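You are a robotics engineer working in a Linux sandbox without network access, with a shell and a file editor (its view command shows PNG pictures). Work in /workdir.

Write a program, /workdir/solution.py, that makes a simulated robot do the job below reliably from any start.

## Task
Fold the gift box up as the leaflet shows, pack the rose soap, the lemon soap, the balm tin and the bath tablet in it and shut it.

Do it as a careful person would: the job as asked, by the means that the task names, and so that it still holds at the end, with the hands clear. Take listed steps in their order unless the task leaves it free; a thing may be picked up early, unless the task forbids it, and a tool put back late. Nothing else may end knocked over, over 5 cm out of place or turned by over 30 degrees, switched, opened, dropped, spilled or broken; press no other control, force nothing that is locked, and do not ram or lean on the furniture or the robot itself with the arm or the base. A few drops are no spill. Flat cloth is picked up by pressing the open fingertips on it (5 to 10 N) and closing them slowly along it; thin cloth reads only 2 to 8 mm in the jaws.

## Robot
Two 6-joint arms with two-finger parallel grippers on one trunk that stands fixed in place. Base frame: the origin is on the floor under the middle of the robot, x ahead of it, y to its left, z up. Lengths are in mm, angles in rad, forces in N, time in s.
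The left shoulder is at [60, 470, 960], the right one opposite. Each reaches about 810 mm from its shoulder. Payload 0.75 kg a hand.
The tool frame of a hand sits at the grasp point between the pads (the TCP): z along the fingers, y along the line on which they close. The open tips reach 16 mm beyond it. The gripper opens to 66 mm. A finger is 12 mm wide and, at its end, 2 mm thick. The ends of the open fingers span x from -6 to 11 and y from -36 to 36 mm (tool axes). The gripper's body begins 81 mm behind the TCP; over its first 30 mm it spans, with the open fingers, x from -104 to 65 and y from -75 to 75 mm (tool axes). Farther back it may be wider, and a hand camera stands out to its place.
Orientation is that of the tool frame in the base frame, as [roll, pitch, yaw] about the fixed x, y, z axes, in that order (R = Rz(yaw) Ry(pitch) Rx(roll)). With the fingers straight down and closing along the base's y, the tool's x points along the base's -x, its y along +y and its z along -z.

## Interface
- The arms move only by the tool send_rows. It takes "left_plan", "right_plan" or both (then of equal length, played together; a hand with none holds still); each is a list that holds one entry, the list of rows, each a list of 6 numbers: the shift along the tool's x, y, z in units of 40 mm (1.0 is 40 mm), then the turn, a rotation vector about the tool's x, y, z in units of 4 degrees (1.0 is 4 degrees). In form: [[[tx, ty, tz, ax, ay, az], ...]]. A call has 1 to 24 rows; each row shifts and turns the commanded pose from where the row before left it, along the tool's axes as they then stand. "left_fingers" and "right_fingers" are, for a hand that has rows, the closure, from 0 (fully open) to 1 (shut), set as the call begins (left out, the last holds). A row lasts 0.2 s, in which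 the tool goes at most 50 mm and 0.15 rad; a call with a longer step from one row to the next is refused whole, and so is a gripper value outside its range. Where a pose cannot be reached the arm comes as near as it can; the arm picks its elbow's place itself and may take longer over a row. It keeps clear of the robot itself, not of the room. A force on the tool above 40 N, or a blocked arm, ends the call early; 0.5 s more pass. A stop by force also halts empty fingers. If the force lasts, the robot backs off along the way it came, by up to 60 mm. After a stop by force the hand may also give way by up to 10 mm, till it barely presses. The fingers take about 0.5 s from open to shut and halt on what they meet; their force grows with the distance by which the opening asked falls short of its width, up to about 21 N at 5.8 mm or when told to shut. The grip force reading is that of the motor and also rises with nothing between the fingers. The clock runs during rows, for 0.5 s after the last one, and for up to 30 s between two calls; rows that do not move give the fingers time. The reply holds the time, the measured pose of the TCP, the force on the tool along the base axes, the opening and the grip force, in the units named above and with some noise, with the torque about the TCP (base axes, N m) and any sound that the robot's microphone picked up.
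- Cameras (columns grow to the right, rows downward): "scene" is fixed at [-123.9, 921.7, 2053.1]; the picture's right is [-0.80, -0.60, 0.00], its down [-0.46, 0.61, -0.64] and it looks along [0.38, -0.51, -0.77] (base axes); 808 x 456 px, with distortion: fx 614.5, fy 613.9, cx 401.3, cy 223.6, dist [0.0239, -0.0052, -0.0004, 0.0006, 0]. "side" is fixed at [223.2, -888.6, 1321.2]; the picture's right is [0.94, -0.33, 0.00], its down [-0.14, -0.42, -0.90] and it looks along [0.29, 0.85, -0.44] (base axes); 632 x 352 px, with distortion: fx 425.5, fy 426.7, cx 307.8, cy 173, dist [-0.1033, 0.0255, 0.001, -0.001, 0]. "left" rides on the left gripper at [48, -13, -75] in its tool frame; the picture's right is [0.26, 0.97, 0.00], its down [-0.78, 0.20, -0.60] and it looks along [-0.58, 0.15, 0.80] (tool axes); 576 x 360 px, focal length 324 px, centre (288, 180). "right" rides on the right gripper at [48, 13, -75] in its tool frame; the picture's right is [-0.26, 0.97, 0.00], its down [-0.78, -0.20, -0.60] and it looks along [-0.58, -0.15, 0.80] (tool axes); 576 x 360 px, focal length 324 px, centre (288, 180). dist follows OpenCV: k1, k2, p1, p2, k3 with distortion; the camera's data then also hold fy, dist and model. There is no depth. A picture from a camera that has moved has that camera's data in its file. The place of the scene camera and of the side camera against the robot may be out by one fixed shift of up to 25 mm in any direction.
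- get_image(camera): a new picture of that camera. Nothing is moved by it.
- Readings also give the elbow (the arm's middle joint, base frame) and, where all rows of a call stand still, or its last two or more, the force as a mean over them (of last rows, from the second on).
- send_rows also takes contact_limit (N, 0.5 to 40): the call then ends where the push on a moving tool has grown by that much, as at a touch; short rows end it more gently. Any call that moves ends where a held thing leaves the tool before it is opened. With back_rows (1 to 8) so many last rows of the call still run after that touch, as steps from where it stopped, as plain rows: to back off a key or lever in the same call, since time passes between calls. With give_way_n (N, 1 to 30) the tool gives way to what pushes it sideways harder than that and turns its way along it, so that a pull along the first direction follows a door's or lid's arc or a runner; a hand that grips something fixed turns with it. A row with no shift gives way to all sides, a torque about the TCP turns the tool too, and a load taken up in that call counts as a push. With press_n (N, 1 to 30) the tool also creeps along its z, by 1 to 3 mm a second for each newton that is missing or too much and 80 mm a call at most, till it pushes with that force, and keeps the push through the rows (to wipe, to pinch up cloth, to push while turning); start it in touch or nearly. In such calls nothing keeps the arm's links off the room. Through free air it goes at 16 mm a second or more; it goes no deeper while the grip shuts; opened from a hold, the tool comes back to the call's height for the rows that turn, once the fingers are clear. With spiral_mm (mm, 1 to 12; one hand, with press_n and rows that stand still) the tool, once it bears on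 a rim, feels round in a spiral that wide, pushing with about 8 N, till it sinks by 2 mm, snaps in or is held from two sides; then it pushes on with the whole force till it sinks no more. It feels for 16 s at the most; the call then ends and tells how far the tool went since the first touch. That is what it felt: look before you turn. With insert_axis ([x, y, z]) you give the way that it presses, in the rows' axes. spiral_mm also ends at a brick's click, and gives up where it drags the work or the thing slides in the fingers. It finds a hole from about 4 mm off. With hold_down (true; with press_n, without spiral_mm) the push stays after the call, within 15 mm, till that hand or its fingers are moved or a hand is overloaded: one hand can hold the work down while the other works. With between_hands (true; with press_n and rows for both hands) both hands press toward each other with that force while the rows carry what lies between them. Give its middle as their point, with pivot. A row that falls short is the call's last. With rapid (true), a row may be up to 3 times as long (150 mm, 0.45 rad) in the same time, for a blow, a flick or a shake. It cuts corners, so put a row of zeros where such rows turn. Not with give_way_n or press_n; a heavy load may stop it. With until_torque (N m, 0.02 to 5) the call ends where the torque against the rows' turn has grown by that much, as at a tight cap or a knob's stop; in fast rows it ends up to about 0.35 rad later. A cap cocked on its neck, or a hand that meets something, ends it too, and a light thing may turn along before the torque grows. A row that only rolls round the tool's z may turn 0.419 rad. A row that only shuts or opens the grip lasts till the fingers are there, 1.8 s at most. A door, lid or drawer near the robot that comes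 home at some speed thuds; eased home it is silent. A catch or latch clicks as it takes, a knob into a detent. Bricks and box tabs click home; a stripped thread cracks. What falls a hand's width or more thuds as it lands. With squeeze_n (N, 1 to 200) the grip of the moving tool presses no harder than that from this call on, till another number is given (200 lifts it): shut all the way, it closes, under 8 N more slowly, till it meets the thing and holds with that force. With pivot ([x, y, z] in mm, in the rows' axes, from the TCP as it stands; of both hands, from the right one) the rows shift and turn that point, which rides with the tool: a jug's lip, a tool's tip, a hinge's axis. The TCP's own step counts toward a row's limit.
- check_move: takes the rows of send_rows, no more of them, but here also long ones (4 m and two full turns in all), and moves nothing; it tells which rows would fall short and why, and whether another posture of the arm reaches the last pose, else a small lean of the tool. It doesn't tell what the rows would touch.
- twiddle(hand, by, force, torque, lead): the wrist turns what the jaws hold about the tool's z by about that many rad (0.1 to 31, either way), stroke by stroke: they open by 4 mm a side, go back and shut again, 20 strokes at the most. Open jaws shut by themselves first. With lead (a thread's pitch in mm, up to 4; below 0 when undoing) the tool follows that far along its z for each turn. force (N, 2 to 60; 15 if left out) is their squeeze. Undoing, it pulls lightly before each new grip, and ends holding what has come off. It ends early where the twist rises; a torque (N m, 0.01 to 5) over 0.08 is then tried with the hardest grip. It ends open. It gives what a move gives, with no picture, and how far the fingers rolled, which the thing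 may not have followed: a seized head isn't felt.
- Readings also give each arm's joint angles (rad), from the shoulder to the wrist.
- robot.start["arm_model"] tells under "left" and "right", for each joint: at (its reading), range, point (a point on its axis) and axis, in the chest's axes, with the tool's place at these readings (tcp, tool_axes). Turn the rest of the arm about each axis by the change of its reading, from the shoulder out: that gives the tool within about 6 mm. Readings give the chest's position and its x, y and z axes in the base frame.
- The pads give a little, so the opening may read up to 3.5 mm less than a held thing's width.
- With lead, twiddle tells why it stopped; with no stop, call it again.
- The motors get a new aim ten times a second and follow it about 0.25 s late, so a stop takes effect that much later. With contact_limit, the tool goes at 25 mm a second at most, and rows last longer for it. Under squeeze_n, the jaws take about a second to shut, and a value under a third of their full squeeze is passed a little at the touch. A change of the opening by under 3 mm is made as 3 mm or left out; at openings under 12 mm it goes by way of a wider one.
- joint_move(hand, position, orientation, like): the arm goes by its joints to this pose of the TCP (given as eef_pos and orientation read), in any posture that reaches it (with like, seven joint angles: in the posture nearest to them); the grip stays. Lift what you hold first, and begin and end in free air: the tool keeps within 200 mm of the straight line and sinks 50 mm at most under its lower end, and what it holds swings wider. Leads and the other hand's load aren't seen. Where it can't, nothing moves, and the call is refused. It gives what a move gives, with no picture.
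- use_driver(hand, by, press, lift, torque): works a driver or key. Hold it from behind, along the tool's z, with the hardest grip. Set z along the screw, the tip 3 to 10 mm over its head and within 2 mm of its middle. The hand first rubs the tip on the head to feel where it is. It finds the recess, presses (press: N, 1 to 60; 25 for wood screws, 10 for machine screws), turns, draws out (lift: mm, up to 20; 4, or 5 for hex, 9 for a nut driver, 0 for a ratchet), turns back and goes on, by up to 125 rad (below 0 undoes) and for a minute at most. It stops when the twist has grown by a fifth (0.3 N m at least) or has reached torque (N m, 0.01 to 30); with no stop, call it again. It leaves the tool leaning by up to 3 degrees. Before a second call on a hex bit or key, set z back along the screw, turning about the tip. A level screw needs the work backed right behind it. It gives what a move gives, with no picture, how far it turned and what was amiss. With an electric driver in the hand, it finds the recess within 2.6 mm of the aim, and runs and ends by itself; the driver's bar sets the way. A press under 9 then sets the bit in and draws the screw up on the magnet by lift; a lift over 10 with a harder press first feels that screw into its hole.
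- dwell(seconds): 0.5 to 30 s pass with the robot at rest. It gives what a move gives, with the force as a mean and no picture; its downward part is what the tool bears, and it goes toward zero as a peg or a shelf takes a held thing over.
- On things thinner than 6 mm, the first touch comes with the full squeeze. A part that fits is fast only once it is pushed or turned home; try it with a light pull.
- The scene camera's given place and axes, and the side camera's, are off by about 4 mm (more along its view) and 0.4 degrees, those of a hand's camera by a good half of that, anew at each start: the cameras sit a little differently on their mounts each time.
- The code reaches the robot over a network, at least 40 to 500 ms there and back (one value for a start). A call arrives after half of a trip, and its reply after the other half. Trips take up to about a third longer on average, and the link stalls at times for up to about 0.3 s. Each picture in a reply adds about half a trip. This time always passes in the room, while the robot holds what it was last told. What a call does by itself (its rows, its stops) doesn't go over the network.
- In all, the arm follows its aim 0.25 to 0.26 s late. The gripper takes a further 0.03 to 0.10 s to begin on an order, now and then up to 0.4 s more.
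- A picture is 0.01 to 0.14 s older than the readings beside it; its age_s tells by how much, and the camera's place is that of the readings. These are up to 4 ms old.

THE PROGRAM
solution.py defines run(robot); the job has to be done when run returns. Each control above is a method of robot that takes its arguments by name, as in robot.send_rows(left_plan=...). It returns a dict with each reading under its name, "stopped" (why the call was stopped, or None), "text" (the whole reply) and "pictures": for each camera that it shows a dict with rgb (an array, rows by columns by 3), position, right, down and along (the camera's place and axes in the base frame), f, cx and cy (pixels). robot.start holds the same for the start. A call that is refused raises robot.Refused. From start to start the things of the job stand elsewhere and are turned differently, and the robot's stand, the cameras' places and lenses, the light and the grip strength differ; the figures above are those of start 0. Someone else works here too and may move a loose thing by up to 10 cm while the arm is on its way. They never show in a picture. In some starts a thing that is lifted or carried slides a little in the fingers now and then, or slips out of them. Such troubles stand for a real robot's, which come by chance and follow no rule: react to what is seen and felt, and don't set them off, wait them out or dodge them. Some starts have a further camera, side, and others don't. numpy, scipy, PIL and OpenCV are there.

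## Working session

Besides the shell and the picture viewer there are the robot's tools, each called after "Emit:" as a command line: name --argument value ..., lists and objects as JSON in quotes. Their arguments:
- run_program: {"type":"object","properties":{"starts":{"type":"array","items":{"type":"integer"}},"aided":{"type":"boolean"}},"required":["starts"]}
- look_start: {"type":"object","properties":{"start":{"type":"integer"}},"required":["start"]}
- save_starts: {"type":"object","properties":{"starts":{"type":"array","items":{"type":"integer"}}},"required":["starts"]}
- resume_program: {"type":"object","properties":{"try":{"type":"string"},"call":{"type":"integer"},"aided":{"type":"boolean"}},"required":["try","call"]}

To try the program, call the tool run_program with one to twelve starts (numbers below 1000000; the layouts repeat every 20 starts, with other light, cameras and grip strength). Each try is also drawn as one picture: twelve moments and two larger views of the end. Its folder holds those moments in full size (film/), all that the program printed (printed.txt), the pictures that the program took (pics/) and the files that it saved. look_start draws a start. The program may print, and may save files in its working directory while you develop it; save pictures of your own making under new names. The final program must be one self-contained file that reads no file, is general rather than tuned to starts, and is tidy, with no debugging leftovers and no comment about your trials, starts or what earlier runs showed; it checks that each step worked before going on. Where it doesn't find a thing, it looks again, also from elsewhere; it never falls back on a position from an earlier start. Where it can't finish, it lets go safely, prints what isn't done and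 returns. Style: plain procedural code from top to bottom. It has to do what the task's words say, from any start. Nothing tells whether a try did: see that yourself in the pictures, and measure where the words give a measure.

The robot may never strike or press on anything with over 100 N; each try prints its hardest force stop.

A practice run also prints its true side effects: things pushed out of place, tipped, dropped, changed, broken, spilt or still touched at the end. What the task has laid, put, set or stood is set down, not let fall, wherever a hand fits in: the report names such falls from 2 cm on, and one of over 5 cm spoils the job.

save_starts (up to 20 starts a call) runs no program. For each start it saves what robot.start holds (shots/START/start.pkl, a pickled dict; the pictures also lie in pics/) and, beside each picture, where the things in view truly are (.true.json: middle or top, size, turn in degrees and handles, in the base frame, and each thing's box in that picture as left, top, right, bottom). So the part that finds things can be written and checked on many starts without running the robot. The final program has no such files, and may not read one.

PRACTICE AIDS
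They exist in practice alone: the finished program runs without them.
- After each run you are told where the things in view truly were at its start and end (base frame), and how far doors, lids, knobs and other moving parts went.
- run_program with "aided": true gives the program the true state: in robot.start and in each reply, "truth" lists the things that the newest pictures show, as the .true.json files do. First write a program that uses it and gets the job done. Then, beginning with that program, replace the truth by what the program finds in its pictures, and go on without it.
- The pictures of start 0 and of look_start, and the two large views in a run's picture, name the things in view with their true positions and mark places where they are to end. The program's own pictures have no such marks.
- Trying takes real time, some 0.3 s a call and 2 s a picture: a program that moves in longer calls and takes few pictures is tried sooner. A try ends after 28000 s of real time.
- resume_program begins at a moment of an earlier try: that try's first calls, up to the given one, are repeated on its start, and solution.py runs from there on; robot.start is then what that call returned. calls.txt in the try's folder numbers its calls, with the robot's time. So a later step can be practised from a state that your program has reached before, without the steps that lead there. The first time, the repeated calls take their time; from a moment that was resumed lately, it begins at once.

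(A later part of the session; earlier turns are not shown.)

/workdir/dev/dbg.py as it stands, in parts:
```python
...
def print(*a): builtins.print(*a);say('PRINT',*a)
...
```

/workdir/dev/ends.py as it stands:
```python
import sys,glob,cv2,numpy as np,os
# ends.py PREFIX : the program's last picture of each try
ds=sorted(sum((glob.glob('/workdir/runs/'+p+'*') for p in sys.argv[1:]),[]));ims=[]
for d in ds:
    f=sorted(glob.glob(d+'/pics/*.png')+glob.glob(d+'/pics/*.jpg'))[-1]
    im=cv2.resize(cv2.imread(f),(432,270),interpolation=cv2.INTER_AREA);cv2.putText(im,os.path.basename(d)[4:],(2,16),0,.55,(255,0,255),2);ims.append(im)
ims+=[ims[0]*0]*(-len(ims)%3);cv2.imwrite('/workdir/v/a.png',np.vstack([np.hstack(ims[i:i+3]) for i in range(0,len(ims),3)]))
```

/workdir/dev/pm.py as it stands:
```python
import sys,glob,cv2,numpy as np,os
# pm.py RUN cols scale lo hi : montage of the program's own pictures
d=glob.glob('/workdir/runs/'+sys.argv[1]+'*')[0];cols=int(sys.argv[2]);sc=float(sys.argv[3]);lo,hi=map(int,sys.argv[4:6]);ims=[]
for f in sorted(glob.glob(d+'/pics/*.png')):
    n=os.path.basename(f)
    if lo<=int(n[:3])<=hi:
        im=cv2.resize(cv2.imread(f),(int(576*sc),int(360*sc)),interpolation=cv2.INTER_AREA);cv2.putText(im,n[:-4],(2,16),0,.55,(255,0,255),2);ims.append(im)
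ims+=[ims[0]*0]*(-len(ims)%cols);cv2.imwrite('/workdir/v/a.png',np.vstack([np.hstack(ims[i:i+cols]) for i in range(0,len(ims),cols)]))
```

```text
truly, at the start (base frame, mm): gift box middle [506.0, -102.0, 839.0], turned -174.0 degrees; rose soap middle [534.0, 238.0, 847.0], turned -75.0 degrees; gift box inside top [507.0, -104.0, 841.0], turned -174.0 degrees; lemon soap middle [446.0, 140.0, 847.0], turned -83.0 degrees; balm tin middle [543.0, 137.0, 847.0], turned -11.0 degrees; bath tablet middle [454.0, 218.0, 847.0], turned -18.0 degrees; gift box right side middle [409.0, -112.0, 839.0], turned to 0.0 degrees (shut 90.0, open 0.0); gift box right front ear middle [398.0, -7.0, 839.0], turned to -0.0 degrees (shut 90.0, open 0.0); gift box right back ear middle [419.0, -214.0, 839.0], turned to 0.0 degrees (shut 90.0, open 0.0); gift box front wall middle [496.0, 1.0, 839.0], turned to -0.0 degrees (shut 90.0, open 0.0); gift box wall top middle [494.0, 25.0, 839.0], turned to 0.0 degrees (shut 90.0, open 0.0); gift box inner wall middle [491.0, 50.0, 839.0], turned to 0.0 degrees (shut 90.0, open 0.0); gift box back wall middle [517.0, -205.0, 839.0], turned to -0.0 degrees (shut 90.0, open 0.0); gift box right lid wing middle [439.0, -314.0, 839.0], turned to 0.0 degrees (shut 90.0, open 0.0); gift box lid middle [526.0, -302.0, 839.0], turned to 0.0 degrees (shut 90.0, open 0.0); gift box left side middle [604.0, -92.0, 839.0], turned to 0.0 degrees (shut 90.0, open 0.0)
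truly, at the end (base frame, mm): gift box middle [442.0, 63.0, 839.0], turned -179.0 degrees; rose soap middle [472.0, 23.0, 850.0], turned -87.0 degrees; gift box inside top [442.0, 61.0, 841.0], turned -179.0 degrees; lemon soap middle [411.0, 28.0, 850.0], turned -88.0 degrees; balm tin middle [411.0, 85.0, 850.0], turned -101.0 degrees; bath tablet middle [471.0, 88.0, 850.0], turned -17.0 degrees; gift box right front ear middle [390.0, 140.0, 861.0], turned to 89.5 degrees (shut 90.0, open 0.0); gift box wall top middle [440.0, 141.0, 883.0], turned to 89.3 degrees (shut 90.0, open 0.0); gift box front wall middle [440.0, 144.0, 861.0], turned to 89.4 degrees (shut 90.0, open 0.0); gift box inner wall middle [440.0, 138.0, 861.0], turned to 91.3 degrees (shut 90.0, open 0.0); gift box lid flap middle [440.0, 133.0, 865.0], turned to 84.7 degrees (shut 90.0, open 0.0); gift box left front ear middle [490.0, 142.0, 861.0], turned to 89.5 degrees (shut 90.0, open 0.0); wax pot's bail middle [675.0, -430.0, 899.0], turned to -0.0 degrees (shut 0.0, open 180.0); gift box right side middle [365.0, 61.0, 861.0], turned to 89.1 degrees (shut 90.0, open 0.0); gift box right lid wing middle [370.0, 56.0, 866.0], turned to 88.5 degrees (shut 90.0, open 0.0)
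truly, parts that move: gift box right side turns from 90 (shut) to 0 (open) degrees: 0 at the start, 0 to 158.4 on the way, 89.1 at the end; gift box right front ear turns from 90 (shut) to 0 (open) degrees: -0 at the start, -70.6 to 165.2 on the way, 89.5 at the end; gift box right back ear turns from 90 (shut) to 0 (open) degrees: 0 at the start, -65.5 to 165 on the way, 89.3 at the end; gift box front wall turns from 90 (shut) to 0 (open) degrees: -0 at the start, -0 to 89.9 on the way, 89.4 at the end; gift box wall top turns from 90 (shut) to 0 (open) degrees: 0 at the start, 0 to 118.2 on the way, 89.3 at the end; gift box inner wall turns from 90 (shut) to 0 (open) degrees: 0 at the start, 0 to 104.8 on the way, 91.3 at the end; gift box back wall turns from 90 (shut) to 0 (open) degrees: -0 at the start, -1.3 to 90.6 on the way, 86.9 at the end; gift box right lid wing turns from 90 (shut) to 0 (open) degrees: 0 at the start, 0 to 168.4 on the way, 88.5 at the end
The box is folded, packed and shut.

start 169: the program ran to its end; ended at 913 s after 406 calls; force stops 0; side effects: none; picture: runs/154_start169/film.png
truly, at the start (base frame, mm): gift box middle [332.0, -98.0, 839.0], turned 178.0 degrees; rose soap middle [404.0, 240.0, 847.0], turned -98.0 degrees; gift box inside top [332.0, -100.0, 841.0], turned 178.0 degrees; lemon soap middle [296.0, 146.0, 847.0], turned -85.0 degrees; balm tin middle [387.0, 149.0, 847.0], turned 1.0 degrees; bath tablet middle [288.0, 227.0, 847.0], turned 8.0 degrees; gift box right front ear middle [239.0, 11.0, 839.0], turned to -0.0 degrees (shut 90.0, open 0.0); gift box front wall middle [337.0, 5.0, 839.0], turned to -0.0 degrees (shut 90.0, open 0.0); UV steriliser start button middle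 [494.0, 300.0, 868.0], slid to -0.0 (shut 0.0, open 2.0); gift box wall top middle [338.0, 30.0, 839.0], turned to 0.0 degrees (shut 90.0, open 0.0); gift box right side middle [234.0, -94.0, 839.0], turned to 0.0 degrees (shut 90.0, open 0.0); gift box inner wall middle [339.0, 54.0, 839.0], turned to 0.0 degrees (shut 90.0, open 0.0); gift box left front ear middle [435.0, 3.0, 839.0], turned to -0.0 degrees (shut 90.0, open 0.0); gift box left side middle [430.0, -102.0, 839.0], turned to 0.0 degrees (shut 90.0, open 0.0); UV steriliser lid middle [549.0, 370.0, 905.0], turned to -0.0 degrees (shut 0.0, open 105.0); gift box right back ear middle [230.0, -197.0, 839.0], turned to 0.0 degrees (shut 90.0, open 0.0)
truly, at the end (base frame, mm): gift box middle [340.0, 62.0, 839.0], turned -179.0 degrees; rose soap middle [368.0, 28.0, 850.0], turned -90.0 degrees; gift box inside top [340.0, 60.0, 841.0], turned -179.0 degrees; lemon soap middle [311.0, 26.0, 850.0], turned -89.0 degrees; balm tin middle [308.0, 88.0, 850.0], turned 4.0 degrees; bath tablet middle [369.0, 88.0, 850.0], turned 11.0 degrees; wax pot's bail middle [525.0, -430.0, 899.0], turned to -0.0 degrees (shut 0.0, open 180.0); UV steriliser lid middle [549.0, 370.0, 905.0], turned to -0.0 degrees (shut 0.0, open 105.0); UV steriliser start button middle [494.0, 300.0, 868.0], slid to -0.0 (shut 0.0, open 2.0); gift box wall top middle [339.0, 140.0, 883.0], turned to 87.1 degrees (shut 90.0, open 0.0); UV steriliser middle [550.0, 370.0, 868.0], turned -90.0 degrees; gift box right front ear middle [289.0, 139.0, 861.0], turned to 89.5 degrees (shut 90.0, open 0.0); gift box front wall middle [339.0, 144.0, 861.0], turned to 89.4 degrees (shut 90.0, open 0.0); wax pot middle [560.0, -430.0, 871.0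], turned -90.0 degrees; gift box inner wall middle [339.0, 137.0, 862.0], turned to 93.5 degrees (shut 90.0, open 0.0); gift box lid flap middle [339.0, 133.0, 865.0], turned to 87.8 degrees (shut 90.0, open 0.0)
truly, parts that move: gift box right front ear turns from 90 (shut) to 0 (open) degrees: -0 at the start, -70.3 to 167.6 on the way, 89.5 at the end; gift box front wall turns from 90 (shut) to 0 (open) degrees: -0 at the start, -0 to 91.5 on the way, 89.4 at the end; UV steriliser start button slides from 0 (shut) to 2 (open) mm: -0 at the start, -0 to -0 on the way, -0 at the end; gift box wall top turns from 90 (shut) to 0 (open) degrees: 0 at the start, 0 to 117.8 on the way, 87.1 at the end; gift box right side turns from 90 (shut) to 0 (open) degrees: 0 at the start, 0 to 158.3 on the way, 89 at the end; gift box inner wall turns from 90 (shut) to 0 (open) degrees: 0 at the start, 0 to 106.7 on the way, 93.5 at the end; gift box left front ear turns from 90 (shut) to 0 (open) degrees: -0 at the start, -75.5 to 166.8 on the way, 89.5 at the end; gift box left side turns from 90 (shut) to 0 (open) degrees: 0 at the start, 0 to 160 on the way, 89 at the end
The box is folded, packed and shut.
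```

```bash
cd /workdir && python3 dev/ends.py 154_ && cp v/a.png v/ends10.png; for r in runs/154_start1*; do echo $r $(grep joint_move $r/calls.txt | awk '{print $1}' | tr '\n' ' ') / $(wc -l < $r/calls.txt); done; ls runs/154_start165/film
```

```text
runs/154_start154 1 2 253 254 366 367 / 439
runs/154_start160 1 2 254 255 / 437
runs/154_start161 1 2 237 238 / 439
runs/154_start162 1 2 / 407
runs/154_start163 1 2 347 348 / 433
runs/154_start164 1 2 365 366 / 440
runs/154_start165 1 2 / 404
runs/154_start166 1 2 207 208 257 258 424 425 / 529
runs/154_start167 1 2 / 415
runs/154_start168 1 2 56 57 / 413
runs/154_start169 1 2 / 406
00_0s.png
01_31s.png
02_66s.png
03_106s.png
04_149s.png
05_216s.png
06_301s.png
07_425s.png
08_589s.png
09_692s.png
10_813s.png
11_913s.png
```

View /workdir/v/ends10.png

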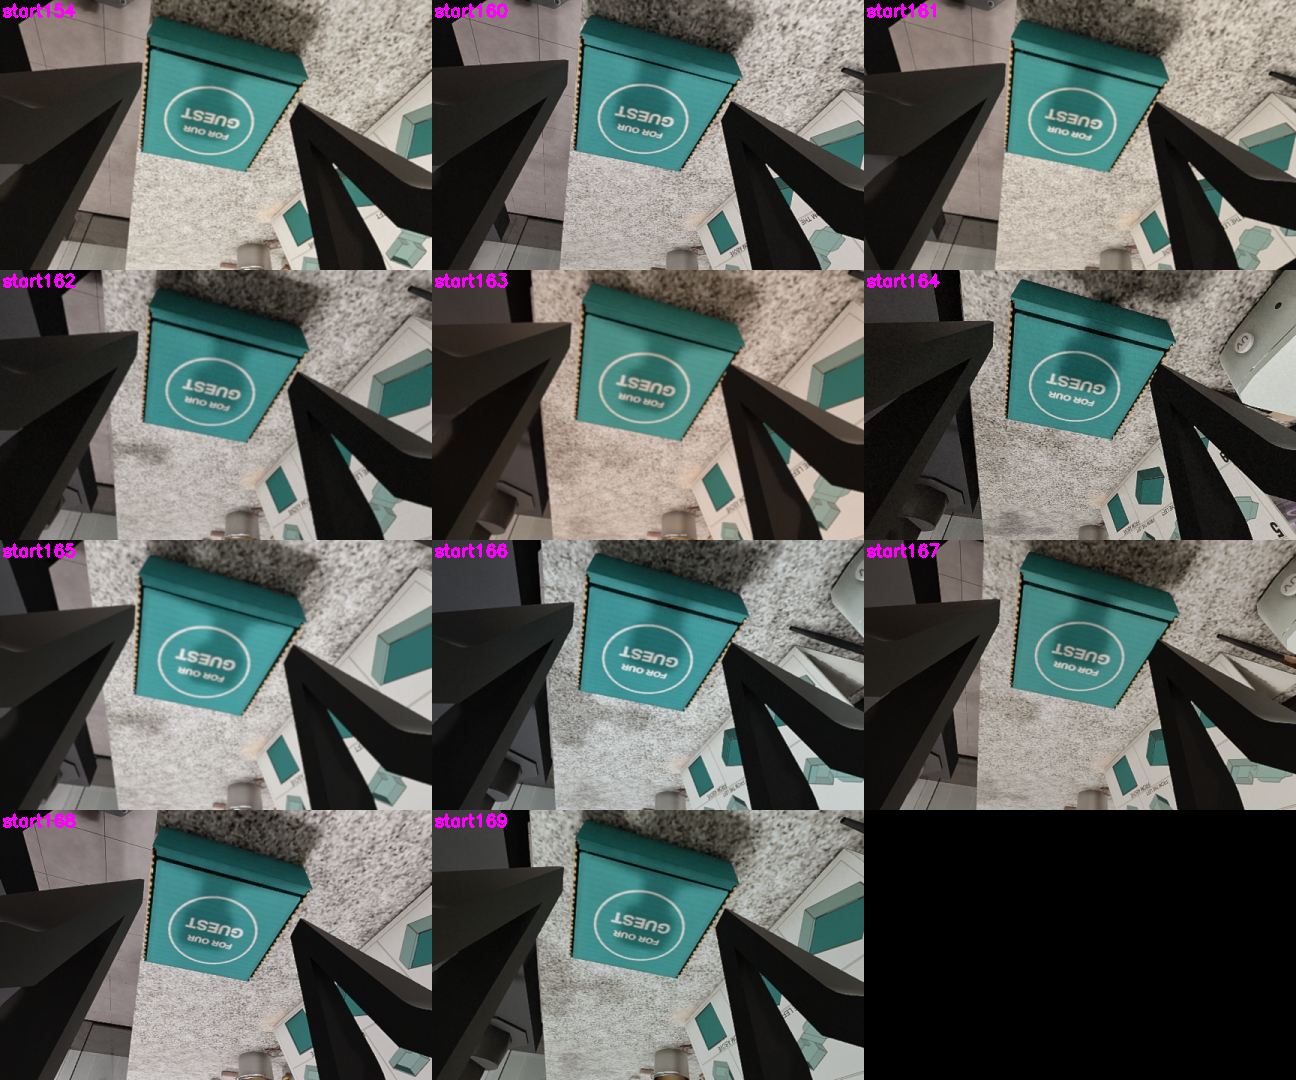

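View /workdir/runs/154_start165/film.png

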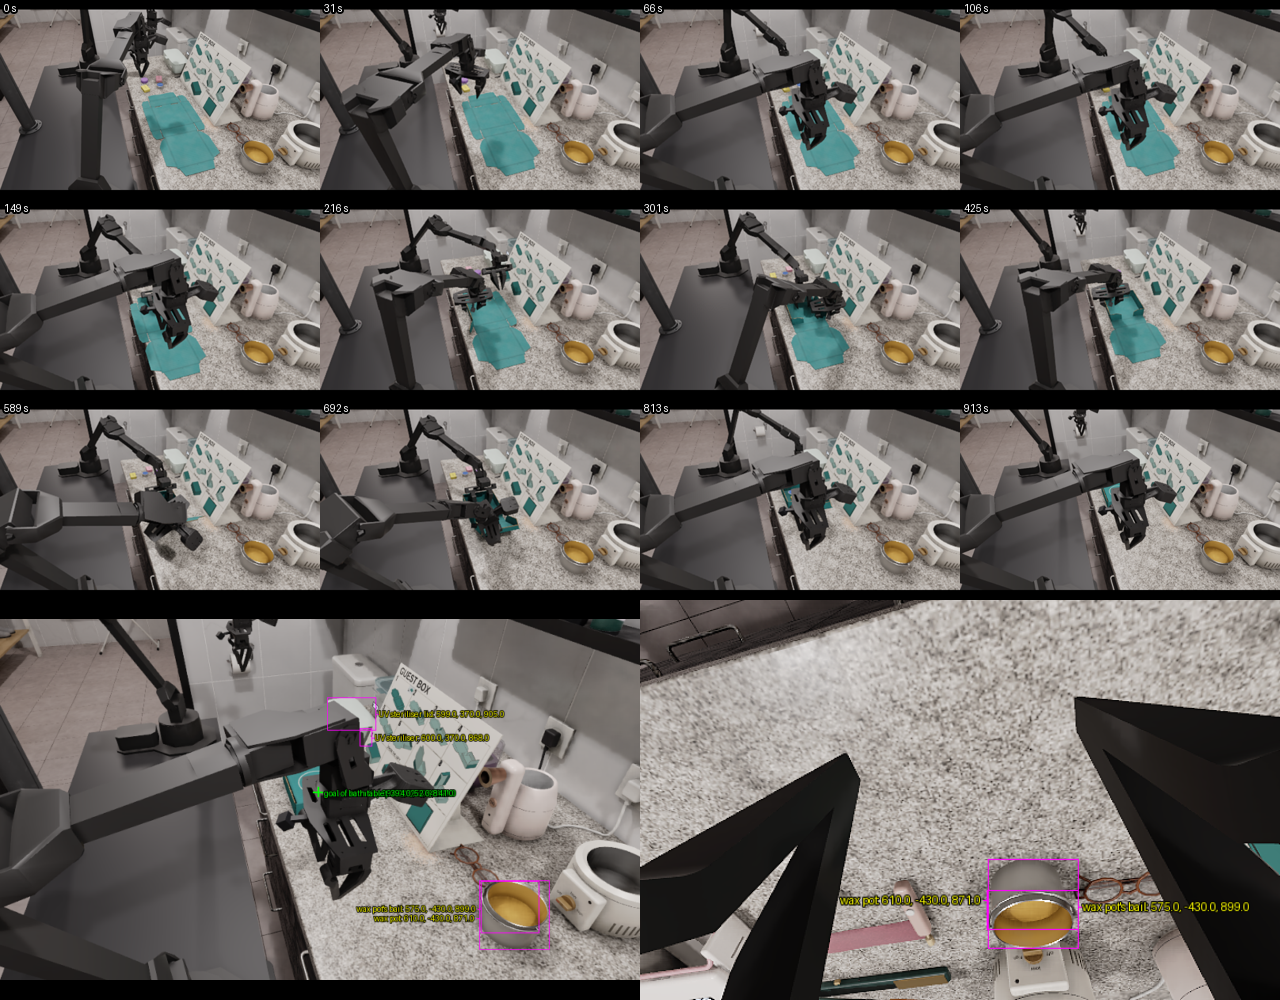

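```bash
cd /workdir && python3 - <<'E'
import glob
for d in sorted(glob.glob('runs/154_start1*')):
    calls=[l.split() for l in open(d+'/calls.txt')]
    gi=[int(c[0]) for c in calls if c[3]=='get_image']
    pics=sorted(p.split('/')[-1][:-4] for p in glob.glob(d+'/pics/*.png') if '/000_' not in p)
    jm=[int(c[0]) for c in calls if c[3]=='joint_move'][2::2]
    print(d,len(gi),len(pics),[(j,[p for g,p in zip(gi,pics) if g<j][-1]) for j in jm])
E
python3 dev/pm.py 154_start166 6 0.4 380 999
```

```text
runs/154_start154 73 73 [(253, '284_left'), (366, '411_left')]
runs/154_start160 67 67 [(254, '288_left')]
runs/154_start161 62 62 [(237, '270_left')]
runs/154_start162 59 59 []
runs/154_start163 64 64 [(347, '393_left')]
runs/154_start164 64 64 [(365, '414_left')]
runs/154_start165 59 59 []
runs/154_start166 86 86 [(207, '240_right'), (257, '292_left'), (424, '475_left')]
runs/154_start167 60 60 []
runs/154_start168 61 61 [(56, '068_left')]
runs/154_start169 60 60 []
```

View /workdir/v/a.png

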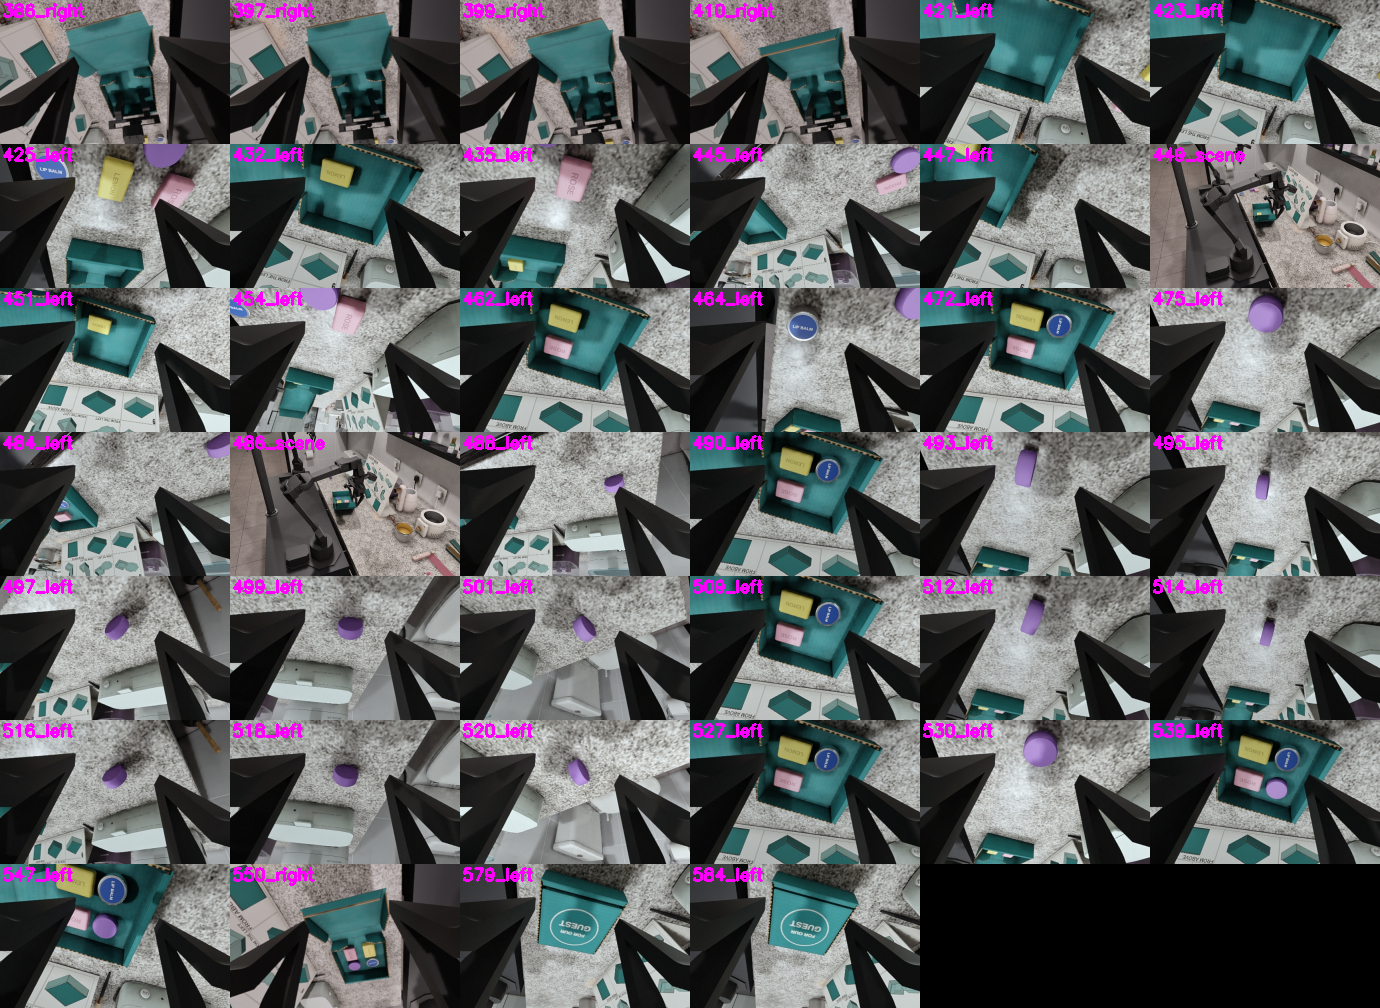

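```bash
cd /workdir && python3 - <<'E'
import glob,cv2,numpy as np,os
rows=[]
for s,p in ((154,411),(163,393),(164,414),(168,68)):
    fs=sorted(f for f in glob.glob(f'runs/154_start{s}/pics/*.png') if int(os.path.basename(f)[:3])>=p)[:6]
    ims=[]
    for f in fs:
        im=cv2.resize(cv2.imread(f),(230,144),interpolation=cv2.INTER_AREA);cv2.putText(im,f'{s} '+os.path.basename(f)[:-4],(2,14),0,.45,(255,0,255),1);ims.append(im)
    rows.append(np.hstack(ims))
cv2.imwrite('v/a.png',np.vstack(rows))
E
```

```text
(no output)
```

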